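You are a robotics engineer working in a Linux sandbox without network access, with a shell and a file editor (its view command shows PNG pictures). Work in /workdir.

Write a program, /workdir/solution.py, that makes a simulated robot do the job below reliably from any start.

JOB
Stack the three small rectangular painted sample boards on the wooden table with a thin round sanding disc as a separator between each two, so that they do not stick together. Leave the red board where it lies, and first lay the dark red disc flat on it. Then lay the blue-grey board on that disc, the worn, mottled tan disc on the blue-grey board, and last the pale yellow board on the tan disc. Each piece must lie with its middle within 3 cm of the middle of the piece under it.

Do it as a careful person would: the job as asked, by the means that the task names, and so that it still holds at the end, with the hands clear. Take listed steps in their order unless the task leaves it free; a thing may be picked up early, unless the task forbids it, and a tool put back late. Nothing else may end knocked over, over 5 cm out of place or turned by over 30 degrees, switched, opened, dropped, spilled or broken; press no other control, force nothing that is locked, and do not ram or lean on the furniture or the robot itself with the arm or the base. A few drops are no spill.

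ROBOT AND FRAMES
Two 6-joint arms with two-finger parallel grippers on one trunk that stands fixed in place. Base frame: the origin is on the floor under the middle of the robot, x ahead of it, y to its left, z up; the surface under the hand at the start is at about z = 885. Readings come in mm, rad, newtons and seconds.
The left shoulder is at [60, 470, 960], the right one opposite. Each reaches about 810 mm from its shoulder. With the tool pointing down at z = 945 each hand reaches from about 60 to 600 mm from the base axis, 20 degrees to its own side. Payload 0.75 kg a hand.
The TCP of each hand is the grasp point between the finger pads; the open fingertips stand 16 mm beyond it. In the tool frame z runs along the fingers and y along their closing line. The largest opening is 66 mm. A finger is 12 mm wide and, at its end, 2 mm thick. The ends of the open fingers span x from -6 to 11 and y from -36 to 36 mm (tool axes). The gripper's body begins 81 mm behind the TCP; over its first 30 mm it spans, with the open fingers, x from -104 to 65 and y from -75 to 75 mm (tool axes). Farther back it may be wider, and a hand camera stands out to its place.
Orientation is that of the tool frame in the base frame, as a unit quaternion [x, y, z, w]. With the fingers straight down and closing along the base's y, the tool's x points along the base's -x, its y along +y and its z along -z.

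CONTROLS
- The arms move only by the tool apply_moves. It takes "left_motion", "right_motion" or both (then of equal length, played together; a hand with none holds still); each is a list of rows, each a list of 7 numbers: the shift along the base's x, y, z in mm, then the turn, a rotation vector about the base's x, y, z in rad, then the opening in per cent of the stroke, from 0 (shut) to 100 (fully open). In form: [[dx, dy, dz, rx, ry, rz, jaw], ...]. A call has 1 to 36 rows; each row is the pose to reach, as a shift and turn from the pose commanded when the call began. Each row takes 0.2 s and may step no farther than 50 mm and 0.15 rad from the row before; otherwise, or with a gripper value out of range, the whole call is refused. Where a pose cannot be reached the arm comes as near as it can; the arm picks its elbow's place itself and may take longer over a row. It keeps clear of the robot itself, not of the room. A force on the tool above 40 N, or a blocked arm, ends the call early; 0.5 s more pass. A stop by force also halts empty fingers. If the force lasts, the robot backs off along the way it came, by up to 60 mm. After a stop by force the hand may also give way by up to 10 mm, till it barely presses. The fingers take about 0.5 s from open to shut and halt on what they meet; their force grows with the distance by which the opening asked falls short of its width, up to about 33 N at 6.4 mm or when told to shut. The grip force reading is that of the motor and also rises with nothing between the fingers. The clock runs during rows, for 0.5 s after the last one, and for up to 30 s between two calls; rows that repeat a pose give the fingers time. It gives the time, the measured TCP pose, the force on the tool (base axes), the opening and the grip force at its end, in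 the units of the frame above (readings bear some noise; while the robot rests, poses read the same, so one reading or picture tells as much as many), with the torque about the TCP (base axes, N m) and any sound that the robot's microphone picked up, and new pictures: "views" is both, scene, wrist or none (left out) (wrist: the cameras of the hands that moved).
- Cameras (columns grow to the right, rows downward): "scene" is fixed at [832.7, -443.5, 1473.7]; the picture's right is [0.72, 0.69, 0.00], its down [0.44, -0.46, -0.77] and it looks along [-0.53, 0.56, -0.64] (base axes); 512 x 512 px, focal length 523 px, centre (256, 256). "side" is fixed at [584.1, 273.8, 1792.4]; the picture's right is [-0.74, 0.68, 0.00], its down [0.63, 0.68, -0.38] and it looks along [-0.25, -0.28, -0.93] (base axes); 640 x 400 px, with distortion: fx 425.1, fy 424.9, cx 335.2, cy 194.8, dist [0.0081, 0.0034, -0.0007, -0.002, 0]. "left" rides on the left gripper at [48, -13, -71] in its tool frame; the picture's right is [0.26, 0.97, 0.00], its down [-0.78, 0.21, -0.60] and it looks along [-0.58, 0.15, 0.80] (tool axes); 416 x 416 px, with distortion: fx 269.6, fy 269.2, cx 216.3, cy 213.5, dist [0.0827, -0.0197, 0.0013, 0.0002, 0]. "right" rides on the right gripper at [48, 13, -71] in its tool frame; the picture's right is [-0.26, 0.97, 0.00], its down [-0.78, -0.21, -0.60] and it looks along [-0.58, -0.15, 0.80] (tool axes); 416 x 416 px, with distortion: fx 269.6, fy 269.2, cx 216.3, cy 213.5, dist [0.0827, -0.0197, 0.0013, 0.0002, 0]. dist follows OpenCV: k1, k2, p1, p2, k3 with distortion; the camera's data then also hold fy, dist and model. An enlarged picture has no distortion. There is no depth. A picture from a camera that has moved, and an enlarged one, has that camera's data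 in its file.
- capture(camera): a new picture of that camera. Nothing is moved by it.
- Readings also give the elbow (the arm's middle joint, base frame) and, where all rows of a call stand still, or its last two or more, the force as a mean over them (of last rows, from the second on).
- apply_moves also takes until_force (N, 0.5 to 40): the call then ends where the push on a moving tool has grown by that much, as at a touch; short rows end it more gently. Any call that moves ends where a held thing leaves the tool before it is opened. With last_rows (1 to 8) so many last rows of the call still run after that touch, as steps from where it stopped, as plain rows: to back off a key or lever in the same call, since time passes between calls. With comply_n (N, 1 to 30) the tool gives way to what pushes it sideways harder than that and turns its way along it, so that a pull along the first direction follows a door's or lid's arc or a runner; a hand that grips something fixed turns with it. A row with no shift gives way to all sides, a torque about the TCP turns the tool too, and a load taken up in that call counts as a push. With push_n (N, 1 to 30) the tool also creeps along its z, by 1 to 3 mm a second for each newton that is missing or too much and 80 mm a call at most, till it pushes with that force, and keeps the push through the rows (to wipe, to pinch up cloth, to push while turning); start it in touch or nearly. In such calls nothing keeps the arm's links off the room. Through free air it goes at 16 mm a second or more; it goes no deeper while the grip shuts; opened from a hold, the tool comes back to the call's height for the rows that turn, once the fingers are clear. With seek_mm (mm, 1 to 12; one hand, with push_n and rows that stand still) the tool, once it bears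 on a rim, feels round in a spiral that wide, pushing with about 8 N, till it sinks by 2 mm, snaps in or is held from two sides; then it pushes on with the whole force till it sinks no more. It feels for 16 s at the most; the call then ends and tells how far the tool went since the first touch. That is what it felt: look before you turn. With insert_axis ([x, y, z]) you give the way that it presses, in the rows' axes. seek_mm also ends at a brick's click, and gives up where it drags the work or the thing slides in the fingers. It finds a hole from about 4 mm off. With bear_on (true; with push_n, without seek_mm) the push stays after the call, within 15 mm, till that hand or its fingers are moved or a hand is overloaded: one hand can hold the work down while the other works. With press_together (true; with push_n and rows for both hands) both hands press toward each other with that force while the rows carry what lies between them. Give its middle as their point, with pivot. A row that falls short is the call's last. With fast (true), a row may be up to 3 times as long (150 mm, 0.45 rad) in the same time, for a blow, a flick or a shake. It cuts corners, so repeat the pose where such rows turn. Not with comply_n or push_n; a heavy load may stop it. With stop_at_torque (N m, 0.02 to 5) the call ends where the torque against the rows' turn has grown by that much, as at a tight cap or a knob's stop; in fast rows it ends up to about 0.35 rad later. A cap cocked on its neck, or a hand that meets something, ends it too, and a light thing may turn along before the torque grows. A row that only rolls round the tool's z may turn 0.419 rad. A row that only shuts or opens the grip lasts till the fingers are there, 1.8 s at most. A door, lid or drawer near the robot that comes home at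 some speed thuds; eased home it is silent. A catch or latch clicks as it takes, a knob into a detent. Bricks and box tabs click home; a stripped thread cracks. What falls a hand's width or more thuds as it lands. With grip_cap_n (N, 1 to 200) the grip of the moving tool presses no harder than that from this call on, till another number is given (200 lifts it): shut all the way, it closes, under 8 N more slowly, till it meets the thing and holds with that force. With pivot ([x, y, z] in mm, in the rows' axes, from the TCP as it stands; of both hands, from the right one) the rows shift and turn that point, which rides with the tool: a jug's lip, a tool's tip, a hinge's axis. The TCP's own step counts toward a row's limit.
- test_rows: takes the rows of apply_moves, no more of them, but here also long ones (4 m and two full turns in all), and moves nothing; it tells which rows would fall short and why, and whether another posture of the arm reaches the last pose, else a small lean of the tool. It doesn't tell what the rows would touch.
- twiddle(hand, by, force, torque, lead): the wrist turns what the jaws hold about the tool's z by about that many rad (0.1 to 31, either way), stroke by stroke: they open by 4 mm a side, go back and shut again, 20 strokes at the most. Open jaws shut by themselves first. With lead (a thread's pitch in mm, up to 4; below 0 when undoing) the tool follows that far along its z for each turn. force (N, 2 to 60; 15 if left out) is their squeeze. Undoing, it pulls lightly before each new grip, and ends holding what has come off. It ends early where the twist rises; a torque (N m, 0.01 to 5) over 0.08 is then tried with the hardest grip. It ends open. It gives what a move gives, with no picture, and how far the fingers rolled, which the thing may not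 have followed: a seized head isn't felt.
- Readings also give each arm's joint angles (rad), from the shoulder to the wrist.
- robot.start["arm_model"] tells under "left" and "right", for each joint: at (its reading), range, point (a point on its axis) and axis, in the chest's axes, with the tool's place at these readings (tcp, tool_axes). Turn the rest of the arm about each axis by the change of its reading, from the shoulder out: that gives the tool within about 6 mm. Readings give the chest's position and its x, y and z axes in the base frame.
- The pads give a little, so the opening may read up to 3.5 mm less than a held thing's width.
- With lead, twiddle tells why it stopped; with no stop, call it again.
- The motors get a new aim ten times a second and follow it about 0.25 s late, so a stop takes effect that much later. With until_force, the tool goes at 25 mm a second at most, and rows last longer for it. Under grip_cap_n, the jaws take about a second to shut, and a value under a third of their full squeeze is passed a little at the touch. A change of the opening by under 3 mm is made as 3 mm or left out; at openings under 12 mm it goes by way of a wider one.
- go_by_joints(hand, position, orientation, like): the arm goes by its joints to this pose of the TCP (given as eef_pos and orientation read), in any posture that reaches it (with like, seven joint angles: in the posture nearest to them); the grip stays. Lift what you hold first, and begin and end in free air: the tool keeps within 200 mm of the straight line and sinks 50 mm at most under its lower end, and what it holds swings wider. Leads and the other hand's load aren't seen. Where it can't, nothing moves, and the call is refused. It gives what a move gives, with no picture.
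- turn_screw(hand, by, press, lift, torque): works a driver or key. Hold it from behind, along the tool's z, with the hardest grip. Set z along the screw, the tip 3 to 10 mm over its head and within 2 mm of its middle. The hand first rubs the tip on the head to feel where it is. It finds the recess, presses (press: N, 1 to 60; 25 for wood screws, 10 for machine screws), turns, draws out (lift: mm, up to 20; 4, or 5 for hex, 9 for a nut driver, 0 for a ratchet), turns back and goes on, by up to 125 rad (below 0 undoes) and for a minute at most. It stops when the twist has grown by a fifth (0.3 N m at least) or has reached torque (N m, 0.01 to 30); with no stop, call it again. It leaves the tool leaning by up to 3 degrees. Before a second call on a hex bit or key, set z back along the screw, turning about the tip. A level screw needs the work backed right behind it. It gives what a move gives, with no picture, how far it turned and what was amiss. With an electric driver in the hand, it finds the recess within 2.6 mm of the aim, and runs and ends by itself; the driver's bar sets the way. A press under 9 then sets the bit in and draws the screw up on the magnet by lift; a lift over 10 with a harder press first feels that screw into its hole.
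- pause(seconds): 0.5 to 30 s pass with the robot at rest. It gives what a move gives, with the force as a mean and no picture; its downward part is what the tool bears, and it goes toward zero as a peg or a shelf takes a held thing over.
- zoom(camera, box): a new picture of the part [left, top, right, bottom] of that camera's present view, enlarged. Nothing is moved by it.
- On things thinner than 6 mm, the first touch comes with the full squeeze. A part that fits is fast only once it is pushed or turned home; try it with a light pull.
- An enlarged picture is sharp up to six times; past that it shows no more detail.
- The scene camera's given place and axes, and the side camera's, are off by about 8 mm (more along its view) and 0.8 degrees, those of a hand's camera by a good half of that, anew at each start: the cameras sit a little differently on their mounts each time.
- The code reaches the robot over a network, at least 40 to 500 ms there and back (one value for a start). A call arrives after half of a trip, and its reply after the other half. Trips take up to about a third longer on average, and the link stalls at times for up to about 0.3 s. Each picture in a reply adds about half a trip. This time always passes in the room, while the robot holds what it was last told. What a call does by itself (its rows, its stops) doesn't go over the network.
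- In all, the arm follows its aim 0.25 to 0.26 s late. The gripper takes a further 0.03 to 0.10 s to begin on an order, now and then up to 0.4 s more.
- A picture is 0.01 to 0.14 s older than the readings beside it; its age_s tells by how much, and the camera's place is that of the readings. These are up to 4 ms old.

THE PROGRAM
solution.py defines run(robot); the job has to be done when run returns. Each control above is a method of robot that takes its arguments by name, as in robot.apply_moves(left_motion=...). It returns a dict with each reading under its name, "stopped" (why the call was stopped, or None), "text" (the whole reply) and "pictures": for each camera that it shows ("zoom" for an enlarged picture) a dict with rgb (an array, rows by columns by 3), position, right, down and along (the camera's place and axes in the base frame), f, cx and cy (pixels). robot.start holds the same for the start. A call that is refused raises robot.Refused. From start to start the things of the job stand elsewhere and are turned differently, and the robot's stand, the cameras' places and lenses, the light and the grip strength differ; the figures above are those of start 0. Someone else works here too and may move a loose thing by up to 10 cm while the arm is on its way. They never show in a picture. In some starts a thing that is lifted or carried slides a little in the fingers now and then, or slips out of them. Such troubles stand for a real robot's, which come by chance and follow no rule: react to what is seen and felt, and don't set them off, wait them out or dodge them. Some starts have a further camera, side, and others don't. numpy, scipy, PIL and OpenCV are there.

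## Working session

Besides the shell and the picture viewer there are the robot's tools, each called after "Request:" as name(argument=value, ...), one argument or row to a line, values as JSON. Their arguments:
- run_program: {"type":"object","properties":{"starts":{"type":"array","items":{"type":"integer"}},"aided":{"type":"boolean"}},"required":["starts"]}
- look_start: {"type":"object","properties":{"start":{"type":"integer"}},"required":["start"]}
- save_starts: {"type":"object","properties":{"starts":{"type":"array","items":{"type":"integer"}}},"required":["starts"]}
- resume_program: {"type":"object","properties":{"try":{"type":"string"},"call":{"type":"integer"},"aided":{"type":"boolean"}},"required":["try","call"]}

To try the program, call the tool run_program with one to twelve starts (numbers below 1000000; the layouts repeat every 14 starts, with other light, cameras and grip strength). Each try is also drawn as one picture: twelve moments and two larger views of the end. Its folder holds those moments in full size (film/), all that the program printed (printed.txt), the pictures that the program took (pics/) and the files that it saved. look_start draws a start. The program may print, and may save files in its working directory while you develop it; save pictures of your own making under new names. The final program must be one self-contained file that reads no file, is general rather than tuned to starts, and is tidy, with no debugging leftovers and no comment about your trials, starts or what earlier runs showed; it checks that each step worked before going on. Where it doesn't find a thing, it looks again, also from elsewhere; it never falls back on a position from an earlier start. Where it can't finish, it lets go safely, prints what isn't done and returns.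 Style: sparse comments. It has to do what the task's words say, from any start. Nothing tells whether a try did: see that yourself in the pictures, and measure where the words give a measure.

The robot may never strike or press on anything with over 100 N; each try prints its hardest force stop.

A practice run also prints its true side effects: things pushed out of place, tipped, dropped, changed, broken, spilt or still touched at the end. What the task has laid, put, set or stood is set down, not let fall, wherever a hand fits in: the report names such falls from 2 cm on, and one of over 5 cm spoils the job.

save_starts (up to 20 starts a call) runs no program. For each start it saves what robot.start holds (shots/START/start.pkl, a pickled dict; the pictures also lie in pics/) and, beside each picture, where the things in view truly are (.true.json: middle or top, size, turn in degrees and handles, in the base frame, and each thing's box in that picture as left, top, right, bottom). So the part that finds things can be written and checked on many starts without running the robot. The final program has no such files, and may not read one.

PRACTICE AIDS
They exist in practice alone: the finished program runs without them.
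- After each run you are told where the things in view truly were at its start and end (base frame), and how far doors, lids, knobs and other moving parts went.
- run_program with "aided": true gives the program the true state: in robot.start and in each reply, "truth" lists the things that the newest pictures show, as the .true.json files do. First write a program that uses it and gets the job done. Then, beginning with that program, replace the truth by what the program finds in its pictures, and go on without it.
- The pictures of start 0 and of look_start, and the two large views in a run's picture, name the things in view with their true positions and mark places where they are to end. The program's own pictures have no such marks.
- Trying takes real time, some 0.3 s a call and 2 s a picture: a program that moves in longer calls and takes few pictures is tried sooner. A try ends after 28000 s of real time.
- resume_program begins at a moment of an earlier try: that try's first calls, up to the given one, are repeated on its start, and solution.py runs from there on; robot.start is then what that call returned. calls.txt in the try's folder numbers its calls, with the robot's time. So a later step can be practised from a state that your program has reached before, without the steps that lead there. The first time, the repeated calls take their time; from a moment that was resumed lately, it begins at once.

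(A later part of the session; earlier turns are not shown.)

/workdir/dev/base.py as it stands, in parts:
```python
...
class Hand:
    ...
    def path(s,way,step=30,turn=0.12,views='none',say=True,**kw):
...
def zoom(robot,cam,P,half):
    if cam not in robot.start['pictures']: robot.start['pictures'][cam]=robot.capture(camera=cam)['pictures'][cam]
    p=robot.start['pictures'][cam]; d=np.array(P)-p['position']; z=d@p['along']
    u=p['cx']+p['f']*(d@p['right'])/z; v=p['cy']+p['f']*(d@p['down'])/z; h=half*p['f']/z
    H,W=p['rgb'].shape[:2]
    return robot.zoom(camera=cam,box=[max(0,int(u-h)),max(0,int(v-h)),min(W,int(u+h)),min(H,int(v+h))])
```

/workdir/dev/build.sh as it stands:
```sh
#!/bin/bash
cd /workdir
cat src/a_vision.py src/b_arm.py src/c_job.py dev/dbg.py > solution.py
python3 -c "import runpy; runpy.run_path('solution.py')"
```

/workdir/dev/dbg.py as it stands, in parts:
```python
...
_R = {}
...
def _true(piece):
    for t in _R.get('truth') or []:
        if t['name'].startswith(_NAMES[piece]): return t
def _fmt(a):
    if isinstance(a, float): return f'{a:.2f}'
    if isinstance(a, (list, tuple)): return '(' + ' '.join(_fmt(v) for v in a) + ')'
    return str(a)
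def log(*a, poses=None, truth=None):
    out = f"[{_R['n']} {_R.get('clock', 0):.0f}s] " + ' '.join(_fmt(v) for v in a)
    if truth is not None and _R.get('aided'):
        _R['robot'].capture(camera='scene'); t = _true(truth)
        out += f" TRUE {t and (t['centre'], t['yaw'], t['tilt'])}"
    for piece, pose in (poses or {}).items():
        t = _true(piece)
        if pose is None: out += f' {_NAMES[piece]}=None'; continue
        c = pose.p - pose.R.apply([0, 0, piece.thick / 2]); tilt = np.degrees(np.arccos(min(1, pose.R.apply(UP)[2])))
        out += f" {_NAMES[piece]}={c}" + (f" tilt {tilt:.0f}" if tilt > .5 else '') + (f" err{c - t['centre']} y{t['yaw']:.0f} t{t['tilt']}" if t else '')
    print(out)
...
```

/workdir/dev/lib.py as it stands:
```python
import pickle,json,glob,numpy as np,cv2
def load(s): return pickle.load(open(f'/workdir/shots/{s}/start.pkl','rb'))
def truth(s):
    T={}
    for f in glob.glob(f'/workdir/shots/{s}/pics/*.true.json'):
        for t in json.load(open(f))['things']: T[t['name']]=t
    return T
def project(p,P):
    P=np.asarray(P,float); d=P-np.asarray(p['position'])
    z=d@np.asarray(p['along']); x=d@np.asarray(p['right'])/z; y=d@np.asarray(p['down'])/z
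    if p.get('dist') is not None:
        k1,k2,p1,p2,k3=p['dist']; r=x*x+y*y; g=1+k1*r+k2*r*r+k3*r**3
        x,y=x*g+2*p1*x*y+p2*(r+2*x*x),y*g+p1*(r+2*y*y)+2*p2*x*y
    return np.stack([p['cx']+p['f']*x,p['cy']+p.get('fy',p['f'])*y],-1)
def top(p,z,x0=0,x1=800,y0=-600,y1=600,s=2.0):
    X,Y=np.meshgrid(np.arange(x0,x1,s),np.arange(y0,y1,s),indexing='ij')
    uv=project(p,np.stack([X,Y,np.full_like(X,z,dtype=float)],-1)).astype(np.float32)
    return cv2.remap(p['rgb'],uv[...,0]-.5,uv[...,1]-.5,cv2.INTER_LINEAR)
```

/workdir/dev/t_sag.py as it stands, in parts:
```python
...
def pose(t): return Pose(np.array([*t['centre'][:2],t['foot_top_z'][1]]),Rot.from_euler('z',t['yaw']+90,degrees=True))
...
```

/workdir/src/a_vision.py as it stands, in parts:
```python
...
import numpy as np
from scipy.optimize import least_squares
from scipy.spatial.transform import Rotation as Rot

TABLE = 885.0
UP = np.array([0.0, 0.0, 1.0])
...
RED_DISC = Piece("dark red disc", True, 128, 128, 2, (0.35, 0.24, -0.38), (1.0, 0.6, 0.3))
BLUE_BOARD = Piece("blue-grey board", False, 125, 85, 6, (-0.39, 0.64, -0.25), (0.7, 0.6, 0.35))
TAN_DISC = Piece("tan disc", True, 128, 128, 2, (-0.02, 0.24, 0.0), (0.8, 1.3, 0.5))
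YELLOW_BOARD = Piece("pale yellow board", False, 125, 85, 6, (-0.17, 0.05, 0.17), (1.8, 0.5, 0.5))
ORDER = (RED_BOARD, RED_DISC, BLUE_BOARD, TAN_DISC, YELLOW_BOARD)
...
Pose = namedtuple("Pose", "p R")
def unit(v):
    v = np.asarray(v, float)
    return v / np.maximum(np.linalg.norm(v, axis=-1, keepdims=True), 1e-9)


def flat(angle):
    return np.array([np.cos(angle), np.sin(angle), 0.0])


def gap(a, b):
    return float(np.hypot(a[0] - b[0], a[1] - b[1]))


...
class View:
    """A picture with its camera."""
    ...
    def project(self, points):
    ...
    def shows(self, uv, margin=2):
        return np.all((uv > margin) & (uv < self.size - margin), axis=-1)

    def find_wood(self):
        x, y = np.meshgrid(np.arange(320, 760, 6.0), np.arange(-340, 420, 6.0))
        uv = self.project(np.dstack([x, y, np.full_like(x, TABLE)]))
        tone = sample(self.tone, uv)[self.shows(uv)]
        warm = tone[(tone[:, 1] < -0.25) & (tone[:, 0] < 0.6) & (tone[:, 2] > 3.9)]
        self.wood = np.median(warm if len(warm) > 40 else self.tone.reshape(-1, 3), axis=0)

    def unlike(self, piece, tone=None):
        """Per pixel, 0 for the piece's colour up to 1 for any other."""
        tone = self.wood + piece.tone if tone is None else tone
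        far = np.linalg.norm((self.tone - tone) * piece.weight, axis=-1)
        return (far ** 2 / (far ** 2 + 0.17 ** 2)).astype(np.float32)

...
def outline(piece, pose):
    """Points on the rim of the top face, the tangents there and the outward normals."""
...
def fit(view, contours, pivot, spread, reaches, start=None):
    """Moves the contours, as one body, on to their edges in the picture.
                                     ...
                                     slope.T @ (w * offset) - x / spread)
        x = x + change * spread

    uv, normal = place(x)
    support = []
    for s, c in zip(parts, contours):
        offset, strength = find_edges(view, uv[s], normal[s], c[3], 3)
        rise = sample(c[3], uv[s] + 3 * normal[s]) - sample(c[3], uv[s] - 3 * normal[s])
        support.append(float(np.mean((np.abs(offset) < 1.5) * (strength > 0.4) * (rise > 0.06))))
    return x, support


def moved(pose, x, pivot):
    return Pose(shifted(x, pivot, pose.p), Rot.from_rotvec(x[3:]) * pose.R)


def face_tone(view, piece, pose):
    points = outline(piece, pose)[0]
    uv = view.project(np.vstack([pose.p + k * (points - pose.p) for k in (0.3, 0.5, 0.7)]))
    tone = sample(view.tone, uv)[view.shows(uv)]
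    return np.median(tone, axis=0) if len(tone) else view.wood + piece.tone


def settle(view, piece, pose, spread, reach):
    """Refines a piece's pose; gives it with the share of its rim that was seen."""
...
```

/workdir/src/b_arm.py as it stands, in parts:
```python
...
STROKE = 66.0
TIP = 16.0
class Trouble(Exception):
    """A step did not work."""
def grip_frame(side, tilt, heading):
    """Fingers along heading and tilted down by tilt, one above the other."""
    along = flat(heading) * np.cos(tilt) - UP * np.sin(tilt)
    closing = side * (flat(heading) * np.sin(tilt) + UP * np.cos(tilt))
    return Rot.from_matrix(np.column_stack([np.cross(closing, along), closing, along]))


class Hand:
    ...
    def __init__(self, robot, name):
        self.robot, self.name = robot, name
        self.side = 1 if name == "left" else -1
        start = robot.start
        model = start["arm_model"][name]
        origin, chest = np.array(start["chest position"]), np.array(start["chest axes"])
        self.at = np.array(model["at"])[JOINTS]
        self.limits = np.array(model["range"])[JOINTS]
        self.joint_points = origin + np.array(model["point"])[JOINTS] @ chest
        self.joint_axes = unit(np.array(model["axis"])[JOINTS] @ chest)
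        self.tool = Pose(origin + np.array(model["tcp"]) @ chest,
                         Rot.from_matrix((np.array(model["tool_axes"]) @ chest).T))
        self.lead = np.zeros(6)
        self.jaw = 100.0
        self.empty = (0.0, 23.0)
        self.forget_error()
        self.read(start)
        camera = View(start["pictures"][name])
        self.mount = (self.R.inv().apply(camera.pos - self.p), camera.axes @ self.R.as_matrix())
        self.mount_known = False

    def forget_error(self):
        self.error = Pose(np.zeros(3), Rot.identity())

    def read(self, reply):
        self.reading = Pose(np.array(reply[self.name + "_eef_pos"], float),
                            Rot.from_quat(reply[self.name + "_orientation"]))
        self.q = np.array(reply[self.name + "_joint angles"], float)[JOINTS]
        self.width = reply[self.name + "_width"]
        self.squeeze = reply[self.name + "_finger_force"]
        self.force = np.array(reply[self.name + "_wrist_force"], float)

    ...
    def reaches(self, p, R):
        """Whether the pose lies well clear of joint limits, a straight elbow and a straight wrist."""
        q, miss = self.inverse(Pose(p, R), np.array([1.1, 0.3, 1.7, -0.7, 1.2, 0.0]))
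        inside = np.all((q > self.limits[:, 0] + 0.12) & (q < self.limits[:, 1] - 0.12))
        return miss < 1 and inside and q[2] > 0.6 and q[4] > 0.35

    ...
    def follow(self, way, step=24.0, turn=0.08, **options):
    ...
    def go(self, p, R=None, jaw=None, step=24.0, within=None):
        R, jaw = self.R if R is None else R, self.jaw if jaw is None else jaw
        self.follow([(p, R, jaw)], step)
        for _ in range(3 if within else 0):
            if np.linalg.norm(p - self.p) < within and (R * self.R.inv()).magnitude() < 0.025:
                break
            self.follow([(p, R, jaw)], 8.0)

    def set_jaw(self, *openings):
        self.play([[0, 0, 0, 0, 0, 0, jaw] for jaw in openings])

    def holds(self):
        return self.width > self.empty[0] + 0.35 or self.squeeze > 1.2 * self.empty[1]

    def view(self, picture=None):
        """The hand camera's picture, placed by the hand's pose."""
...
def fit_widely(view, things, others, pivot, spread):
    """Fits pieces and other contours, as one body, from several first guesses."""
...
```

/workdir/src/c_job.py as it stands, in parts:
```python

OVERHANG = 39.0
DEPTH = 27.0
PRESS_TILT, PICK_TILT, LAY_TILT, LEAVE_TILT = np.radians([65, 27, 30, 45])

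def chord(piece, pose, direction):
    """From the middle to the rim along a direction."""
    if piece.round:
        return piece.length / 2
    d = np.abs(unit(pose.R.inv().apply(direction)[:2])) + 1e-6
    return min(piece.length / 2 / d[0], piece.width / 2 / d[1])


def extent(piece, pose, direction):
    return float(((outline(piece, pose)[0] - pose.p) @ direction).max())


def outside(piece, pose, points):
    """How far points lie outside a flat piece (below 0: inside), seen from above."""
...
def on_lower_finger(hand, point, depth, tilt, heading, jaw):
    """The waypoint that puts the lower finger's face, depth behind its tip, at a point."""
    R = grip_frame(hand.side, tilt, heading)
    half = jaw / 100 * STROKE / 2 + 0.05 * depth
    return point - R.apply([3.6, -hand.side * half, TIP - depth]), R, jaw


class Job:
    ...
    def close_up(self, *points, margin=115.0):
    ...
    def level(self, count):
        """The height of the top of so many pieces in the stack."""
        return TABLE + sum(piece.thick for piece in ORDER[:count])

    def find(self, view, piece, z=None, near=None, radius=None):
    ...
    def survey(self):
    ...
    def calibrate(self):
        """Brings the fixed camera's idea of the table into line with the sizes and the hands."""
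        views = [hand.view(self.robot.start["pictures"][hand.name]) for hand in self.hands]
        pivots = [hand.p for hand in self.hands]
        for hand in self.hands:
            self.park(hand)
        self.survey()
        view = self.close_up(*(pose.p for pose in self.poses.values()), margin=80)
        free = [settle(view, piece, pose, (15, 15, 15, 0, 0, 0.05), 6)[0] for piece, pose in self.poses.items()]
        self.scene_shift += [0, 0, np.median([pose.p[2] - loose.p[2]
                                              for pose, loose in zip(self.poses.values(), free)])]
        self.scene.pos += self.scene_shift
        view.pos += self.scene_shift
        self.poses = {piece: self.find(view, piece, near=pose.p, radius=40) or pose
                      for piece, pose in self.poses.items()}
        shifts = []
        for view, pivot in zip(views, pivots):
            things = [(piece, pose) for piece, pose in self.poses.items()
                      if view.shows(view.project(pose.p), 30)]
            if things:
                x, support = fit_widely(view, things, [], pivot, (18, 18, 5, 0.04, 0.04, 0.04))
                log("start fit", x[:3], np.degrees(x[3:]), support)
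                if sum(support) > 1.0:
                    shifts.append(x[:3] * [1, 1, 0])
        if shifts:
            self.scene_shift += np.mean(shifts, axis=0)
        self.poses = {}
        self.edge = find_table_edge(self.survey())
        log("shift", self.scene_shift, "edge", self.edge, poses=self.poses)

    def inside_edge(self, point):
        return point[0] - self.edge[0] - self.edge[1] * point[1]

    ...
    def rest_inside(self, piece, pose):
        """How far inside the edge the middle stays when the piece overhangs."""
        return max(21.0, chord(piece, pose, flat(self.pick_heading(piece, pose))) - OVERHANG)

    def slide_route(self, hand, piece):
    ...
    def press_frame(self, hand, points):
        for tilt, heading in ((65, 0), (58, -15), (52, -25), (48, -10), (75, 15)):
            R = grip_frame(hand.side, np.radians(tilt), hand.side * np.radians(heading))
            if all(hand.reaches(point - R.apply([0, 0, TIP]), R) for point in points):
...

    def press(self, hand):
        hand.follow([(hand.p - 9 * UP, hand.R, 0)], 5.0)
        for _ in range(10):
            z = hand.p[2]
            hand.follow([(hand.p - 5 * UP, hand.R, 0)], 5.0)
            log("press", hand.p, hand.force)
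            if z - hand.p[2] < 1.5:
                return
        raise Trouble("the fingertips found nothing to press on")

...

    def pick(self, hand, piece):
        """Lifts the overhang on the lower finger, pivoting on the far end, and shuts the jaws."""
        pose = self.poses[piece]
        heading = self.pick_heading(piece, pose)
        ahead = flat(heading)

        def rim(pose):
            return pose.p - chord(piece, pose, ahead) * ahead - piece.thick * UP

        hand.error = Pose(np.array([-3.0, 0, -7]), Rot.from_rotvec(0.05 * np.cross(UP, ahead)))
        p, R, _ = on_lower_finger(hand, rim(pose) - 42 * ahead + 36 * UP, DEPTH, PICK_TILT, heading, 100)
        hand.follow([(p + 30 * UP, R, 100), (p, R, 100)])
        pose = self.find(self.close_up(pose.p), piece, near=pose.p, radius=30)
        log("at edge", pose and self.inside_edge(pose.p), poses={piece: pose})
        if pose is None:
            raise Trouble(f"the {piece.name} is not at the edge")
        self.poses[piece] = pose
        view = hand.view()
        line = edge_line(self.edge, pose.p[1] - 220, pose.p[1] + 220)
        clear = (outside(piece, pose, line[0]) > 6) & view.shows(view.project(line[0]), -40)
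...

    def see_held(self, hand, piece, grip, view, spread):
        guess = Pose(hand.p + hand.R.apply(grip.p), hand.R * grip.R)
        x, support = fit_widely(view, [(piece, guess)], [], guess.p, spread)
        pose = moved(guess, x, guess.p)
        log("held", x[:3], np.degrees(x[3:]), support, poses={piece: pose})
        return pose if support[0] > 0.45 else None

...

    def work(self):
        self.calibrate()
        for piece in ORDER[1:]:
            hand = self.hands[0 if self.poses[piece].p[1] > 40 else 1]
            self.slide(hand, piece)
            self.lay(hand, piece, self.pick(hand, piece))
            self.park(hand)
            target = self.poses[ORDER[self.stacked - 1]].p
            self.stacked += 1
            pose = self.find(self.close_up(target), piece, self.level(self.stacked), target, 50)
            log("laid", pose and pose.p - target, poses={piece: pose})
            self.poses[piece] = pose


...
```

```bash
cd /workdir && cat >> dev/lib.py <<'EOF'
def pic(path):
    d=json.load(open(path+'.json')); d['rgb']=cv2.imread(path+'.png')[...,::-1].copy(); return d
EOF
cat runs/007_start0/pics/025_zoom.json; cat > dev/t_depth.py <<'EOF'
import sys; sys.path.insert(0,'dev')
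from lib import *
exec(open('src/a_vision.py').read())
np.set_printoptions(precision=1,suppress=True,linewidth=200)
R='runs/007_start0/pics/'
sh=np.array([-4.8,4.4,4.5])
sc=View(pic(R+'006_scene')); sc.pos+=sh; sc.find_wood()
ims=[]
for n,piece,c in (('011',RED_DISC,(387.9,229.4)),('020',RED_DISC,(295.9,192.1)),('025',RED_DISC,(267.7,196.5)),('060',BLUE_BOARD,(560,256)),('072',BLUE_BOARD,(289,194.7)),('077',BLUE_BOARD,(259.5,207.4)),('111',TAN_DISC,(389,-113)),('124',TAN_DISC,(271,-167)),('157',YELLOW_BOARD,(551.7,-132)),('171',YELLOW_BOARD,(259,-182))):
    v=View(pic(R+n+'_zoom')); v.pos+=sh; v.wood=sc.wood
    g=Pose(np.array([*c,TABLE+piece.thick]),Rot.identity())
    a,s=settle(v,piece,g,(6,6,0,0,0,.08),10)
    b,s2=settle(v,piece,a,(30,30,30,0,0,.08),6)
    d,s3=settle(v,piece,a,(30,30,30,0.06,0.06,.08),6)
    print(n,piece.name,a.p,round(s,2),'free',b.p-a.p,round(s2,2),'tilt free',d.p-a.p,np.degrees((d.R*a.R.inv()).as_rotvec()),v.size,v.focal)
    im=v.rgb[...,::-1].astype(np.uint8).copy()
    for u in v.project(outline(piece,a)[0]): cv2.circle(im,(int(u[0]*8),int(u[1]*8)),6,(0,255,0),-1,shift=3)
    ims.append(cv2.resize(im,(512,512)))
cv2.imwrite('view/a.png',np.vstack([np.hstack([ims[i] for i in (2,5,3)]),np.hstack([ims[i] for i in (7,9,8)])]))
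EOF
python3 dev/t_depth.py
```

```text
{"position": [832.7, -443.5, 1473.7], "right": [0.7209, 0.6931, 0.0], "down": [0.4422, -0.4599, -0.77], "along": [-0.5337, 0.5551, -0.638], "f": 2271.1, "cx": 164.9, "cy": 429.6, "age_s": 0.054}011 dark red disc [387.9 229.5 887. ] 0.88 free [-0.6  0.9 -0.9] 0.92 tilt free [-3.3  4.9 -4.3] [0.5 0.5 0. ] [512 512] [2178.8 2178.8]
020 dark red disc [295.9 192.1 887. ] 0.83 free [-0.6  0.8 -0.7] 0.86 tilt free [-4.6  5.5 -5. ] [0.5 0.6 0. ] [512 512] [2252. 2252.]
025 dark red disc [267.7 196.5 887. ] 0.96 free [-1.1  1.4 -1.2] 0.96 tilt free [-4.7  5.2 -4.9] [0.6 0.2 0. ] [512 512] [2271.1 2271.1]
060 blue-grey board [560.3 255.8 891. ] 0.65 free [-2.3  7.3 -6.6] 0.9 tilt free [-2.7  8.3 -7.4] [0.1 0.2 0.1] [512 512] [1999.9 1999.9]
072 blue-grey board [289.  194.8 891. ] 0.69 free [-5.8  7.5 -7.1] 0.69 tilt free [ 2.7 -4.8  4.4] [-1.   1.   1.2] [512 512] [2252. 2252.]
077 blue-grey board [259.5 207.5 891. ] 0.98 free [-3.6  4.  -3.8] 0.99 tilt free [-6.   6.6 -6.3] [0.1 0.4 0.2] [512 512] [2271.1 2271.1]
111 tan disc [ 389.2 -112.6  887. ] 0.55 free [-4.4  2.7 -6.3] 0.89 tilt free [-5.6  3.7 -7.8] [0.  0.4 0. ] [512 512] [1751.6 1751.6]
124 tan disc [ 271.1 -166.8  887. ] 0.73 free [-5.9  1.9 -5.8] 0.98 tilt free [-7.7  2.8 -7.8] [0.3 0.3 0. ] [512 512] [1835.6 1835.6]
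157 pale yellow board [ 551.7 -131.7  891. ] 0.51 free [-3.2  3.9 -8.8] 0.83 tilt free [-3.5  4.2 -9.3] [-0.   0.3  0.1] [512 512] [1540.2 1540.2]
171 pale yellow board [ 259.  -182.2  891. ] 0.7 free [-5.6  2.2 -6.2] 0.99 tilt free [-7.7  3.  -8.2] [0.1 0.5 0.1] [512 512] [1823.1 1823.1]
```

View /workdir/view/a.png

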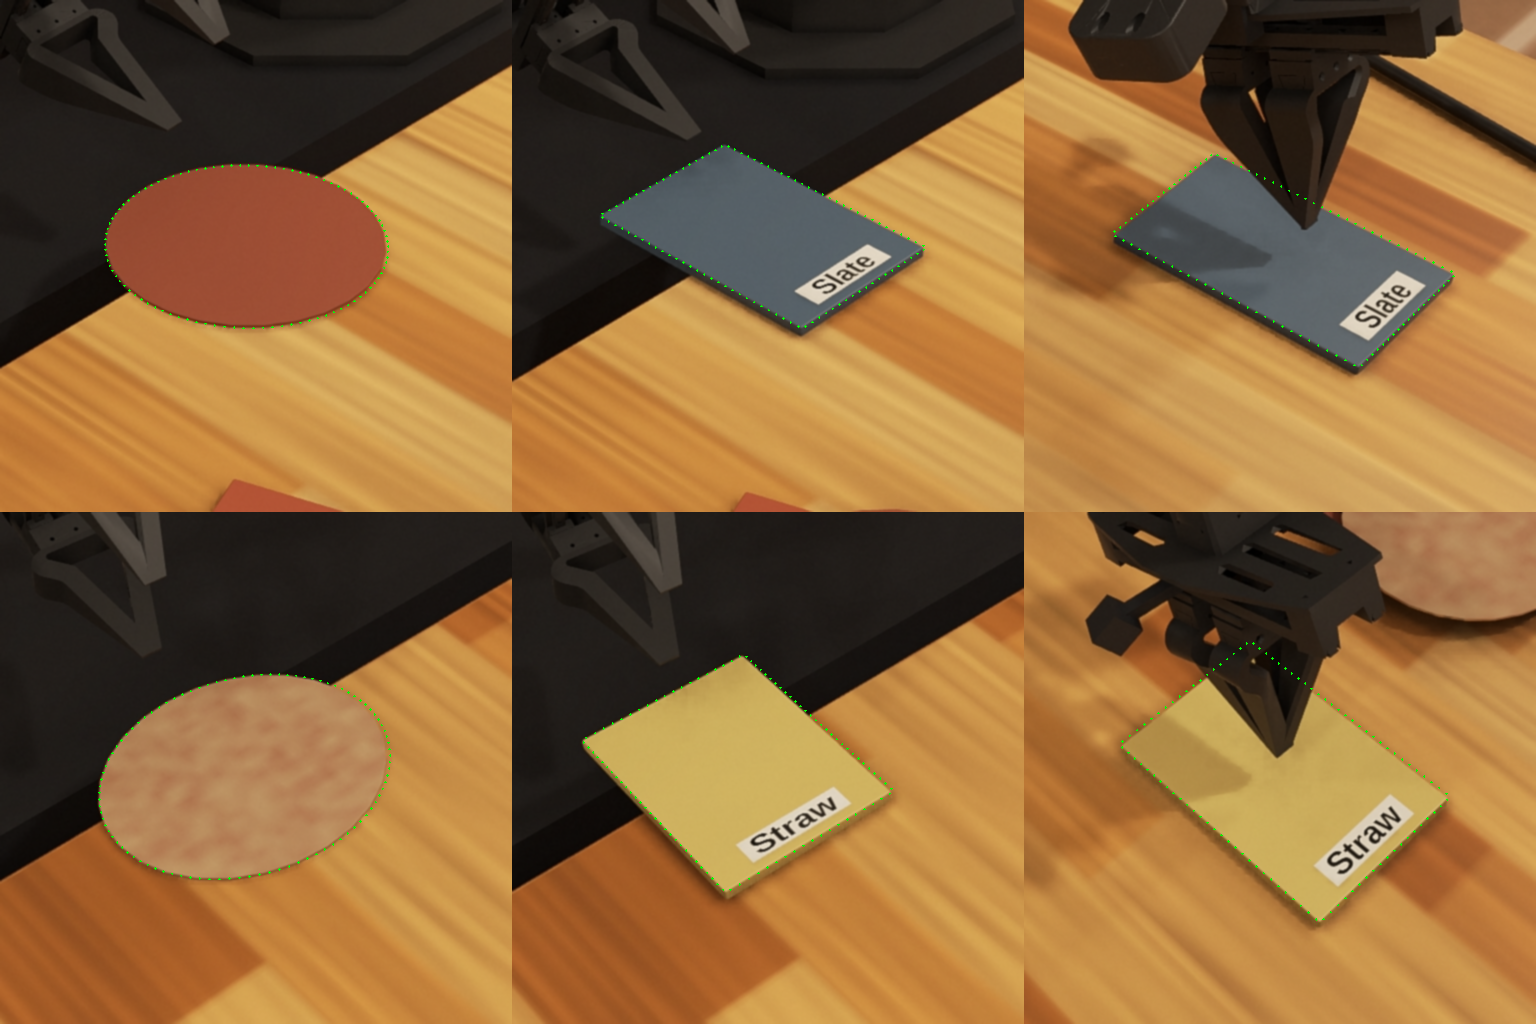

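```bash
cd /workdir && cat > dev/t_depth.py <<'EOF'
import sys; sys.path.insert(0,'dev')
from lib import *
exec(open('src/a_vision.py').read())
np.set_printoptions(precision=1,suppress=True,linewidth=200)
R='runs/007_start0/pics/'
sh=np.array([-4.8,4.4,4.5])
sc=View(pic(R+'006_scene')); sc.pos+=sh; sc.find_wood()
cases=[('011',RED_DISC,(383,225,886),0,0),('020',RED_DISC,(291,186,886),0,0),('025',RED_DISC,(263,189,886),0,0),('060',BLUE_BOARD,(557,254,888),0,0),('072',BLUE_BOARD,(281,188,888),0,0),('077',BLUE_BOARD,(255,200,888),0,1),
('111',TAN_DISC,(390,-120,886),0,0),('124',TAN_DISC,(272,-176,886),0,0),('157',YELLOW_BOARD,(554,-136,888),0,0),('171',YELLOW_BOARD,(260,-192,888),0,-2),
('035',RED_DISC,(311,187,942),26,0),('039',RED_DISC,(464,30,953),29,0),('087',BLUE_BOARD,(304,198,944),28,1),('091',BLUE_BOARD,(483,29,961),31,1),('133',TAN_DISC,(320,-177,950),28,0),('136',TAN_DISC,(509,40,961),33,0),
('055',RED_DISC,(468,47,892),0,0),('106',BLUE_BOARD,(492,42,896),0,-2),('152',TAN_DISC,(521,35,900),0,0)]
def sil(piece,pose,eye):
    p,w,o=outline(piece,pose)
    f=np.sum((eye-p)*o,1)>0
    return (p-f[:,None]*pose.R.apply(UP)*piece.thick,w,o),(p[f],w[f],o[f])
def settle2(view,piece,pose,spread,mode):
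    un=view.unlike(piece)
    a,b=sil(piece,pose,view.pos)
    if mode=='top': a=outline(piece,pose)
    x,_=fit(view,[a+(un,)],pose.p,spread,(30,20,10))
    un=view.unlike(piece,face_tone(view,piece,moved(pose,x,pose.p)))
    x,s=fit(view,[a+(un,)],pose.p,spread,(10,6,4),x)
    if mode!='colour':
        cs=[a+(un,)]+([b+(un,)] if mode=='both' and not piece.round else [])
        x,s=fit(view,cs,pose.p,spread,(2.5,2,2),x)
    return moved(pose,x,pose.p),s[0]
for mode in ('top','sil','both','colour'):
    M=[];T=[];S=[]
    for n,piece,c,tilt,yaw in cases:
        v=View(pic(R+n+'_zoom')); v.pos+=sh; v.wood=sc.wood
        Rr=Rot.from_euler('zy',[yaw,tilt],degrees=True)
        g=Pose(np.array(c)+[2,5,0]+Rr.apply([0,0,piece.thick/2]),Rr)
        d,s=settle2(v,piece,g,(30,30,30,.06,.06,.08),mode)
        M.append(d.p-d.R.apply([0,0,piece.thick/2]));T.append(c);S.append(s)
    M=np.array(M);T=np.array(T,float)
    r=Rot.align_vectors(T-T.mean(0),M-M.mean(0))[0]; res=r.apply(M-M.mean(0))+T.mean(0)-T
    print(mode,'mean',(M-T).mean(0),'rot',np.degrees(r.as_rotvec()),'sd',res.std(0))
    print('  z raw',(M-T)[:,2]); print('  z res',res[:,2]); print('  supp',np.round(np.array(S)*100))
EOF
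python3 dev/t_depth.py
```

```text
top mean [-2.6 10.8 -6.6] rot [-0.4 -0.5  1. ] sd [2.9 2.8 2.4]
  z raw [-4.3 -5.1 -4.9 -7.5  4.4 -6.3 -7.5 -7.8 -9.3 -8.2 -5.8 -6.4 -8.2 -9.4 -7.3 -8.6 -6.9 -8.7 -8. ]
  z res [ 1.1 -0.2 -0.3 -0.8  9.4 -1.8  0.3 -0.6  0.1 -1.  -0.8  1.1 -3.4 -1.8  0.3 -0.8  0.5 -1.1 -0.1]
  supp [ 93.  88.  98.  90.  81. 100.  89.  98.  83.  99.  94.  93.  94.  94.  95.  88.  99. 100. 100.]
sil mean [ -9.3  19.3 -14.1] rot [ 0.1 -0.3  0.8] sd [ 8.6 10.3  9.1]
  z raw [ -5.9  -6.4  -6.8 -21.5 -24.6 -37.5  -8.7  -9.  -23.2 -22.6  -6.6  -7.2 -14.7 -10.6  -7.3  -9.8  -7.6 -28.3  -9. ]
  z res [  8.4   7.4   6.9  -6.3 -10.9 -23.9   5.    4.1  -8.6  -9.7   7.4   7.2  -0.8   3.9   6.    4.9   6.9 -13.8   5.7]
  supp [ 93.  88.  99.  91.  83. 100.  89.  99.  82. 100.  94.  92.  93.  88.  95.  83.  99. 100. 100.]
both mean [ -9.4  19.4 -14.1] rot [ 0.1 -0.3  0.8] sd [ 8.7 10.5  9.2]
  z raw [ -5.9  -6.4  -6.8 -21.7 -26.  -37.4  -8.7  -9.  -23.2 -22.6  -6.6  -7.2 -14.8 -10.5  -7.3  -9.8  -7.6 -28.3  -9. ]
  z res [  8.6   7.6   7.1  -6.4 -12.  -23.6   5.    4.1  -8.7  -9.6   7.5   7.2  -0.7   4.    6.    4.9   6.9 -13.7   5.7]
  supp [ 93.  88.  99.  90.  83. 100.  89.  99.  82. 100.  94.  92.  93.  88.  95.  83.  99. 100. 100.]
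colour mean [ -9.8  19.9 -14.8] rot [ 0.2 -0.3  0.7] sd [8.2 9.9 8.6]
  z raw [ -9.5  -9.1  -8.7 -22.5 -28.7 -34.5  -9.3  -8.4 -23.3 -23.8  -7.   -8.8 -14.3 -10.3  -7.7  -8.7  -9.9 -28.2  -9.2]
  z res [  5.9   5.7   6.   -6.2 -13.9 -19.8   5.    5.1  -8.4 -10.4   7.9   6.3   0.6   4.9   6.    6.6   5.3 -13.    6.2]
  supp [ 67.  76.  86.  91.  47.  99.  85.  99.  82. 100.  94.  90.  93.  85.  95.  86.  97. 100.  95.]
```

```bash
cd /workdir
cp -r src src_v1
python3 - <<'EOF'
import re
a=open('/workdir/src/a_vision.py').read()
a=a.replace("from scipy.optimize import least_squares\n","")
a=a.replace("""        support.append(float(np.mean((np.abs(offset) < 1.5) * (strength > 0.4) * (rise > 0.06))))
""","""        found = np.sum((np.abs(offset) < 1.5) & (strength > 0.4) & (rise > 0.06))
        support.append(float(found / max(view.shows(uv[s]).sum(), 0.6 * len(offset), 1)))
""")
open('/workdir/src/a_vision.py','w').write(a)
b=open('/workdir/src/b_arm.py').read()
b=b.replace("""    def set_jaw(self, *openings):""","""    def steer(self, *aims, step):
        \"\"\"Moves the aim, which in contact lies off the hand's pose, through these points.\"\"\"
        self.follow([(self.p + aim - self.aim, self.R, self.jaw) for aim in aims], step)
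        self.aim = aims[-1]

    def set_jaw(self, *openings):""")
b=b.replace("""        self.read(start)
        camera""","""        self.read(start)
        self.aim = self.p
        camera""")
open('/workdir/src/b_arm.py','w').write(b)
c=open('/workdir/src/c_job.py').read()

i=c.index("        self.survey()\n        view = self.close_up(*(pose.p"); j=c.index("        shifts = []")
c=c[:i]+"""        self.survey()
        heights = []
        for piece, pose in self.poses.items():
            view = self.close_up(pose.p)
            loose, support = settle(view, piece, pose, (30, 30, 30, 0.06, 0.06, 0.08), 16)
            log("height", piece.name, pose.p[2] - loose.p[2], support)
            if support > 0.6:
                heights.append(pose.p[2] - loose.p[2])
        self.scene_shift += np.median(heights or [0]) * UP
        self.poses = {}
        self.survey()
"""+c[j:]

i=c.index("    def press(self, hand):"); j=c.index("    def pick(self, hand, piece):")
c=c[:i]+'''    def press(self, hand, z):
        """Lowers the fingertips, expected to touch at z, till they stop following."""
        hand.follow([(np.array([*hand.p[:2], z + 9]), hand.R, 0)], 5.0)
        short = 0.0
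        while hand.p[2] > z - 16:
            before = hand.p[2]
            hand.follow([(hand.p - 4 * UP, hand.R, 0)], 4.0)
            sunk = before - hand.p[2]
            log("press", hand.p[2] - z, hand.force)
            short = short + 4 - sunk if sunk < 3 else 0.0
            if short > 4.5 and sunk < 1.5:
                hand.aim = hand.p - short * UP
                return
        raise Trouble("the fingertips found nothing to press on")

    def drag(self, hand, shift):
        goal = hand.p + shift * [1, 1, 0]
        while gap(goal, hand.p) > 4:
            way = (goal - hand.p) * [1, 1, 0]
            length = np.linalg.norm(way)
            aim = hand.p + unit(way) * (min(length, 70) + TRAIL) - PRESS * UP
            hand.steer(aim, step=14.0 if length > 30 else 7.0)
            log("drag", hand.p, "strain", hand.aim - hand.p, hand.force)
            if length < 70:
                break

    def slide(self, hand, piece):
        """Presses the shut fingertips on the piece and draws it over the front edge."""
        pose = self.poses[piece]
        route = self.slide_route(hand, piece)
        spot = pose.p + 6 * flat(0)
        R = self.press_frame(hand, [spot] + route)
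        tcp = spot - R.apply([3.6, 0, TIP])
        hand.forget_error()
        hand.follow([(tcp + 70 * UP, R, 100), (tcp + 45 * UP, R, 100)])
        hand.set_jaw(0, 0)
        hand.empty = (hand.width, hand.squeeze)
        hand.go(tcp + 22 * UP, R, within=4)
        now = self.find(self.close_up(pose.p), piece, near=pose.p, radius=25)
        log("hover", hand.p - tcp, "route", route, poses={piece: now})
        if now is None or gap(now.p, pose.p) > 10:
            raise Trouble(f"the {piece.name} has moved")
        self.press(hand, tcp[2])
        hold = now.p - hand.p
        route[-1] = route[-1] + 16 * flat(0)
        for point in route:
            self.drag(hand, point - hold - hand.p)
        now = self.find(self.close_up(hand.p + hold), piece, near=hand.p + hold, radius=30)
        log("dragged", hand.p + hold, poses={piece: now})
        if now is None:
            raise Trouble(f"the {piece.name} did not follow the fingertips")
        hold = now.p - hand.p
        self.drag(hand, (self.rest_inside(piece, now) - self.inside_edge(now.p)) * flat(0))
        self.poses[piece] = now._replace(p=(hand.p + hold) * [1, 1, 0] + now.p[2] * UP)
        log("expect", self.poses[piece].p, truth=piece)
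        hand.steer(hand.p - 2 * UP, hand.p + 12 * UP, hand.p + 50 * UP, step=14.0)
        log("off", hand.p, truth=piece)

'''+c[j:]

i=c.index("    def see_held(self"); j=c.index("    def work(self):")
c=c[:i]+'''    def see_held(self, hand, piece, grip, view, slid):
        """Corrects the hand's pose by the piece that it holds; gives the grip as it is now."""
        guess = Pose(hand.p + hand.R.apply(grip.p), hand.R * grip.R)
        x, support = fit_widely(view, [(piece, guess)], [], guess.p, (12, 12, 12, 0.06, 0.06, 0.08))
        pose = moved(guess, x, guess.p)
        log("held", x[:3], np.degrees(x[3:]), support, poses={piece: pose})
        if support[0] < 0.45 or not hand.holds():
            raise Trouble(f"the {piece.name} is not seen in the hand")
        normal = pose.R.apply(UP)
        lean = Rot.from_rotvec(np.cross(guess.R.apply(UP), normal))
        miss = pose.p - hand.p - (lean * hand.R).apply(grip.p)
        hand.error = Pose(hand.error.p + (normal * (miss @ normal) if slid else miss), lean * hand.error.R)
        return Pose(hand.R.inv().apply(pose.p - hand.p), hand.R.inv() * pose.R)

    def clearance(self, piece, pose):
        """How far a held piece can sink before it meets the table or the stack."""
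        rim = outline(piece, pose)[0] - pose.p
        points = pose.p + np.vstack([k * rim for k in np.linspace(1, 0.5, 16)]) - piece.thick * pose.R.apply(UP)
        floor = np.full(len(points), TABLE)
        for under in ORDER[:self.stacked]:
            floor[outside(under, self.poses[under], points) < 0] = self.poses[under].p[2]
        return (points[:, 2] - floor).min()

    def lay(self, hand, piece, grip):
        """Sets the far end on the stack, opens, and lowers the near end on the lower finger."""
        top = self.level(self.stacked)
        below = ORDER[self.stacked - 1]
        hand.follow([(hand.p + 12 * UP + 6 * flat(0), hand.R, 0),
                     (hand.p + 15 * UP + 30 * flat(0), hand.R, 0)], 10.0)
        grip = self.see_held(hand, piece, grip, self.close_up(hand.p + hand.R.apply(grip.p)), True)
        target = self.poses[below].p

        def carry_pose(heading, back, height):
            R = grip_frame(hand.side, LAY_TILT, heading)
            reach = extent(piece, grip, UP)
            middle = target + (reach * (1 - np.cos(LAY_TILT)) - back) * flat(heading) + 100 * UP
            held = Pose(middle + piece.thick * R.apply([0, hand.side, 0]), R * grip.R)
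            sink = outline(piece, held)[0][:, 2].min() - piece.thick - top - height if height else self.clearance(piece, held)
            return held.p - R.apply(grip.p) - sink * UP, R

        for heading in -hand.side * np.radians([0, 12, 24, 36, 48]):
            leave = on_lower_finger(hand, target - 62 * flat(heading) + 25 * UP, DEPTH, LEAVE_TILT, heading, 70)
            if hand.reaches(*carry_pose(heading, 0, 15)) and hand.reaches(*leave[:2]):
                break
        ahead = flat(heading)
        p, R = carry_pose(heading, SHORT, 14)
        hand.follow([(np.array([*hand.p[:2], p[2]]), hand.R, 0)], 14)
        hand.go(p, R, step=18, within=4)
        grip = self.see_held(hand, piece, grip, self.close_up(target + 25 * UP), False)
        p, R = carry_pose(heading, SHORT, 0)
        hand.go(p + 6 * UP, R, step=6, within=2.5)
        hand.go(p - 1.5 * UP, R, step=4)
        log("down", np.degrees(heading), hand.p - p, truth=piece)
        half = chord(piece, grip, UP)
        depth = float(np.clip(TIP - grip.p[2] + half, 8, 45))
        for jaws in ((22,), (34, 46), (58, 70)):
            hand.set_jaw(*jaws)
            log("opened", "depth", depth, truth=piece)
        start = hand.p + hand.R.apply([3.6, -hand.side * (0.35 * STROKE + 0.05 * depth), TIP - depth])
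        end = target - (half - 3) * ahead + (8 + depth * np.sin(LEAVE_TILT)) * UP
        for share in (1 / 3, 2 / 3, 1):
            p, R, _ = on_lower_finger(hand, start + share * (end - start), depth,
                                      LAY_TILT + share * (LEAVE_TILT - LAY_TILT), heading, 70)
            hand.follow([(p, R, 70)], 6.0, 0.04)
            log("low", hand.p - p, start + share * (end - start), truth=piece)
        for back in (8, 16, 24, depth + 14):
            hand.follow([(p - back * ahead, R, 70)], 4.0)
            log("back", hand.p - p, hand.force, truth=piece)
        hand.follow([(p - (depth + 28) * ahead + 14 * UP, R, 70), (p - (depth + 35) * ahead + 60 * UP, R, 70)], 14.0)

'''+c[j:]
c=c.replace("DEPTH = 27.0\n","DEPTH = 29.0\nPRESS = 7.0\nTRAIL = 2.0\nSHORT = 4.0\n").replace("np.radians([65, 27, 30, 45])","np.radians([65, 27, 28, 45])")
c=c.replace("OVERHANG = 39.0","OVERHANG = 40.0")
c=c.replace("p, R, _ = on_lower_finger(hand, rim(pose) - 42 * ahead + 36 * UP, DEPTH, PICK_TILT, heading, 100)\n",
 "p, R, _ = on_lower_finger(hand, rim(pose) - 44 * ahead + 36 * UP, DEPTH, PICK_TILT, heading, 100)\n        p = p + R.apply([16, 0, 0])\n")
open('/workdir/src/c_job.py','w').write(c)
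d=open('/workdir/dev/dbg.py').read()
d=d.replace("_R['robot'].capture(camera='scene')","_R['robot'].zoom(camera='scene', box=_box(truth))")
d=d.replace("def _fmt(a):","""def _box(piece):
    v = _R['job'].scene; c = np.array(_true(piece)['centre']); h = [h for h in _R['job'].hands if h.p[2] < 1020]
    c = h[0].p + [35, 0, -20] if h else c
    uv = v.project(c); half = 120 * v.focal[0] / np.linalg.norm(c - v.pos)
    k = np.clip(uv - half, 0, v.size - 2 * half)
    return [int(x) for x in (*k, *(k + 2 * half))]
_init = Job.__init__
def _job_init(self, robot):
    _init(self, robot); _R['job'] = self
Job.__init__ = _job_init
def _fmt(a):""")
open('/workdir/dev/dbg.py','w').write(d)
EOF
bash dev/build.sh
```

```text
(no output)
```

Request:
run_program(
  starts=[0],
  aided=true,
)

```text
start 0: the program crashed; ended at 95 s after 88 calls; force stops 0; side effects: none; picture: runs/009_start0/film.png
truly, at the start (base frame, mm): new sanding disc middle [383.0, 225.0, 886.0], turned 127.0 degrees; brick sample board middle [448.0, 45.0, 888.0], turned 110.0 degrees; slate sample board middle [557.0, 254.0, 888.0], turned 90.0 degrees; used sanding disc middle [390.0, -120.0, 886.0], turned 90.0 degrees; straw sample board middle [554.0, -136.0, 888.0], turned 90.0 degrees
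truly, at the end (base frame, mm): new sanding disc middle [449.0, 44.0, 892.0], turned 130.0 degrees; brick sample board middle [448.0, 45.0, 888.0], turned 110.0 degrees; slate sample board middle [300.0, 197.0, 888.0], turned 94.0 degrees; used sanding disc middle [390.0, -120.0, 886.0], turned 90.0 degrees; straw sample board middle [554.0, -136.0, 888.0], turned 90.0 degrees
[49 54s] opened depth 22.33 TRUE ([448.0, 46.0, 910.0], 127.0, 16)
[51 56s] low [-1.3  0.4 -0.8] [390.   48.3 925.2] TRUE ([448.0, 46.0, 907.0], 128.0, 14)
[53 57s] low [0.6 0.5 1.6] [390.5  48.3 920. ] TRUE ([450.0, 45.0, 906.0], 128.0, 13)
[55 59s] low [-0.3  0.8 -1.4] [391.   48.3 914.8] TRUE ([450.0, 45.0, 902.0], 129.0, 9)
[57 60s] back [-8.4 -1.1 -2.1] [  9.3 -18.2  -4.2] TRUE ([448.0, 44.0, 899.0], 130.0, 7)
[59 61s] back [-16.1   0.1   1.9] [  8.5 -16.9  -4.9] TRUE ([449.0, 44.0, 892.0], 130.0, 0)
[61 62s] back [-23.8   0.2   0.3] [  8.4 -17.9  -4.7] TRUE ([449.0, 44.0, 892.0], 130.0, 0)
[63 64s] back [-37.3   0.4  -0.9] [  8.  -17.6  -5.4] TRUE ([449.0, 44.0, 892.0], 130.0, 0)
[67 69s] laid [ 1.7 -1.3  2. ] new=[453.7  47.  892. ] err[4.7 3.  0. ] y130 t0
[71 76s] hover [-1.  -2.1 23.9] route ([277. 195. 891.]) slate=[565.4 256.9 888. ] err[8.4 2.9 0. ] y90 t0
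[73 78s] press 4.70 [ 2.2 -1.   6.1]
[74 79s] press 1.20 [ 2.  -1.   6.7]
[75 80s] press 0.70 [ 1.5 -1.2 11.3]
[76 80s] press 0.80 [ 2.5 -2.7 13. ]
[77 82s] drag [498.  236.  907.1] strain [-1.1 -2.3 -7.8] [14.7 -8.6  0.1]
[78 84s] drag [427.9 222.4 907.5] strain [ 0.  -3.  -7.4] [ 9.9 -6.5 -3.2]
[79 86s] drag [359.6 207.2 908.3] strain [-1.4 -2.9 -7.8] [10.2 -9.3 -3.7]
[80 88s] drag [293.5 189.2 909.1] strain [-0.7 -2.  -7.8] [  7.8 -11.4  -4.7]
[81 88s] dragged [291.8 196.4 893.8] slate=[306.3 204.2 888. ] err[6.3 7.2 0. ] y94 t0
[82 90s] drag [262.8 190.8 910.6] strain [-0.4 -1.6 -8.5] [  6.2 -13.1  -4.5]
[82 90s] expect [275.6 205.8 891. ] TRUE ([300.0, 197.0, 888.0], 94.0, 0)
[84 91s] off [264.  192.7 968. ] TRUE ([300.0, 197.0, 888.0], 94.0, 0)
[87 94s] at edge 51.43 slate=[306.1 204.2 888. ] err[6.1 7.2 0. ] y94 t0
[88 94s] wrist [-0.4 23.5 -9. ] [2.4 4.1 1.9] (0.98 0.82)
Traceback (most recent call last):
  File "solution.py", line 897, in run
    _run(_R['robot'])
    ~~~~^^^^^^^^^^^^^
  File "solution.py", line 845, in run
    Job(robot).work()
    ~~~~~~~~~~~~~~~^^
  File "solution.py", line 835, in work
    self.lay(hand, piece, self.pick(hand, piece))
                          ~~~~~~~~~^^^^^^^^^^^^^
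  File "solution.py", line 737, in pick
    raise Trouble(f"the {piece.name} does not overhang enough")
<run_path>.Trouble: the blue-grey board does not overhang enough
```

```bash
cd /workdir && cat $(ls -d runs/* | tail -1)/printed.txt
```

```text
[4 8s] height red board 8.18 0.97
[5 8s] height dark red disc 8.46 1.00
[6 8s] height blue-grey board 12.30 0.99
[7 8s] height tan disc 12.75 0.99
[8 8s] height pale yellow board 14.36 1.00
[9 8s] start fit [ 3.8 -5.5 -3.3] [ 3.8 -2.5  2.4] (0.01 0.85 0.88)
[9 8s] start fit [ 2.4 -1.  -1.3] [-0.4 -3.6  0.5] (0.00 0.98 1.00)
[10 8s] shift [ 3.1 -3.3 12.3] edge (252.13 0.01) brick=[452.   48.3 888. ] err[4.  3.3 0. ] y110 t0 new=[390.  230.2 886. ] err[7.  5.2 0. ] y127 t0 slate=[567.5 256.2 888. ] err[10.5  2.2  0. ] y90 t0 used=[ 391.3 -116.5  886. ] err[1.3 3.5 0. ] y90 t0 straw=[ 556.9 -135.9  888. ] err[ 2.9  0.1 -0. ] y90 t0
[14 19s] hover [-0.9 -1.2 24.5] route ([278.5 195.  887. ]) new=[390.6 229.7 886. ] err[7.6 4.7 0. ] y127 t0
[16 21s] press 4.10 [ 0.5 -1.   7.1]
[17 22s] press 2.50 [ 0.1  0.7 10.4]
[18 23s] press 1.90 [-1.9  0.7 14.8]
[19 25s] drag [326.3 200.2 904.3] strain [-5.  -1.  -7.9] [ 9.7 -8.3  2. ]
[20 26s] drag [295.3 189.8 904.7] strain [-4.2 -1.5 -7.4] [ 9.9 -8.9  1.4]
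[21 26s] dragged [296.9 195.8 888.3] new=[296.6 197.1 886. ] err[6.6 6.1 0. ] y128 t0
[22 27s] drag [278.8 190.  904.8] strain [-3.5 -0.2 -7.1] [  8.3 -10.8   1.7]
[22 27s] expect [280.1 197.3 887. ] TRUE ([274.0, 191.0, 886.0], 128.0, 0)
[24 29s] off [279.8 190.6 955.5] TRUE ([273.0, 192.0, 886.0], 128.0, 0)
[27 32s] at edge 25.07 new=[279.7 198.8 886. ] err[6.7 6.8 0. ] y128 t0
[28 32s] wrist [  2.8  22.5 -10.4] [2.2 3.7 1.2] (0.90 0.89)
[31 37s] under [ 0.4 -0.6 -1.3]
[32 39s] lifted [-0.5 -1.6 -0.1] TRUE ([275.0, 191.0, 901.0], 128.0, 14)
[34 41s] shut 0.70 32.80 (0.00 22.80) TRUE ([286.0, 192.0, 918.0], 125.0, 27)
[37 43s] held [ 7.3 -0.4 -0.5] [-0.8  0.3  0.7] (0.93) new=[323.8 196.6 933.9] tilt 28 err[6.8 5.6 1.9] y125 t27
[41 48s] held [ 1.8 -5.8 -1.1] [-0.4  0.2  0.4] (0.83) new=[458.7  41.3 934.3] tilt 28 err[4.7 2.3 0.3] y124 t28
[43 51s] down -0.00 [ 0.   0.1 -0.2] TRUE ([451.0, 47.0, 921.0], 124.0, 27)
[45 52s] opened depth 22.33 TRUE ([450.0, 47.0, 918.0], 125.0, 24)
[47 53s] opened depth 22.33 TRUE ([450.0, 46.0, 914.0], 126.0, 20)
[49 54s] opened depth 22.33 TRUE ([448.0, 46.0, 910.0], 127.0, 16)
[51 56s] low [-1.3  0.4 -0.8] [390.   48.3 925.2] TRUE ([448.0, 46.0, 907.0], 128.0, 14)
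[53 57s] low [0.6 0.5 1.6] [390.5  48.3 920. ] TRUE ([450.0, 45.0, 906.0], 128.0, 13)
[55 59s] low [-0.3  0.8 -1.4] [391.   48.3 914.8] TRUE ([450.0, 45.0, 902.0], 129.0, 9)
[57 60s] back [-8.4 -1.1 -2.1] [  9.3 -18.2  -4.2] TRUE ([448.0, 44.0, 899.0], 130.0, 7)
[59 61s] back [-16.1   0.1   1.9] [  8.5 -16.9  -4.9] TRUE ([449.0, 44.0, 892.0], 130.0, 0)
[61 62s] back [-23.8   0.2   0.3] [  8.4 -17.9  -4.7] TRUE ([449.0, 44.0, 892.0], 130.0, 0)
[63 64s] back [-37.3   0.4  -0.9] [  8.  -17.6  -5.4] TRUE ([449.0, 44.0, 892.0], 130.0, 0)
[67 69s] laid [ 1.7 -1.3  2. ] new=[453.7  47.  892. ] err[4.7 3.  0. ] y130 t0
[71 76s] hover [-1.  -2.1 23.9] route ([277. 195. 891.]) slate=[565.4 256.9 888. ] err[8.4 2.9 0. ] y90 t0
[73 78s] press 4.70 [ 2.2 -1.   6.1]
[74 79s] press 1.20 [ 2.  -1.   6.7]
[75 80s] press 0.70 [ 1.5 -1.2 11.3]
[76 80s] press 0.80 [ 2.5 -2.7 13. ]
[77 82s] drag [498.  236.  907.1] strain [-1.1 -2.3 -7.8] [14.7 -8.6  0.1]
[78 84s] drag [427.9 222.4 907.5] strain [ 0.  -3.  -7.4] [ 9.9 -6.5 -3.2]
[79 86s] drag [359.6 207.2 908.3] strain [-1.4 -2.9 -7.8] [10.2 -9.3 -3.7]
[80 88s] drag [293.5 189.2 909.1] strain [-0.7 -2.  -7.8] [  7.8 -11.4  -4.7]
[81 88s] dragged [291.8 196.4 893.8] slate=[306.3 204.2 888. ] err[6.3 7.2 0. ] y94 t0
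[82 90s] drag [262.8 190.8 910.6] strain [-0.4 -1.6 -8.5] [  6.2 -13.1  -4.5]
[82 90s] expect [275.6 205.8 891. ] TRUE ([300.0, 197.0, 888.0], 94.0, 0)
[84 91s] off [264.  192.7 968. ] TRUE ([300.0, 197.0, 888.0], 94.0, 0)
[87 94s] at edge 51.43 slate=[306.1 204.2 888. ] err[6.1 7.2 0. ] y94 t0
[88 94s] wrist [-0.4 23.5 -9. ] [2.4 4.1 1.9] (0.98 0.82)
Traceback (most recent call last):
  File "solution.py", line 897, in run
    _run(_R['robot'])
    ~~~~^^^^^^^^^^^^^
  File "solution.py", line 845, in run
    Job(robot).work()
    ~~~~~~~~~~~~~~~^^
  File "solution.py", line 835, in work
    self.lay(hand, piece, self.pick(hand, piece))
                          ~~~~~~~~~^^^^^^^^^^^^^
  File "solution.py", line 737, in pick
    raise Trouble(f"the {piece.name} does not overhang enough")
<run_path>.Trouble: the blue-grey board does not overhang enough
```

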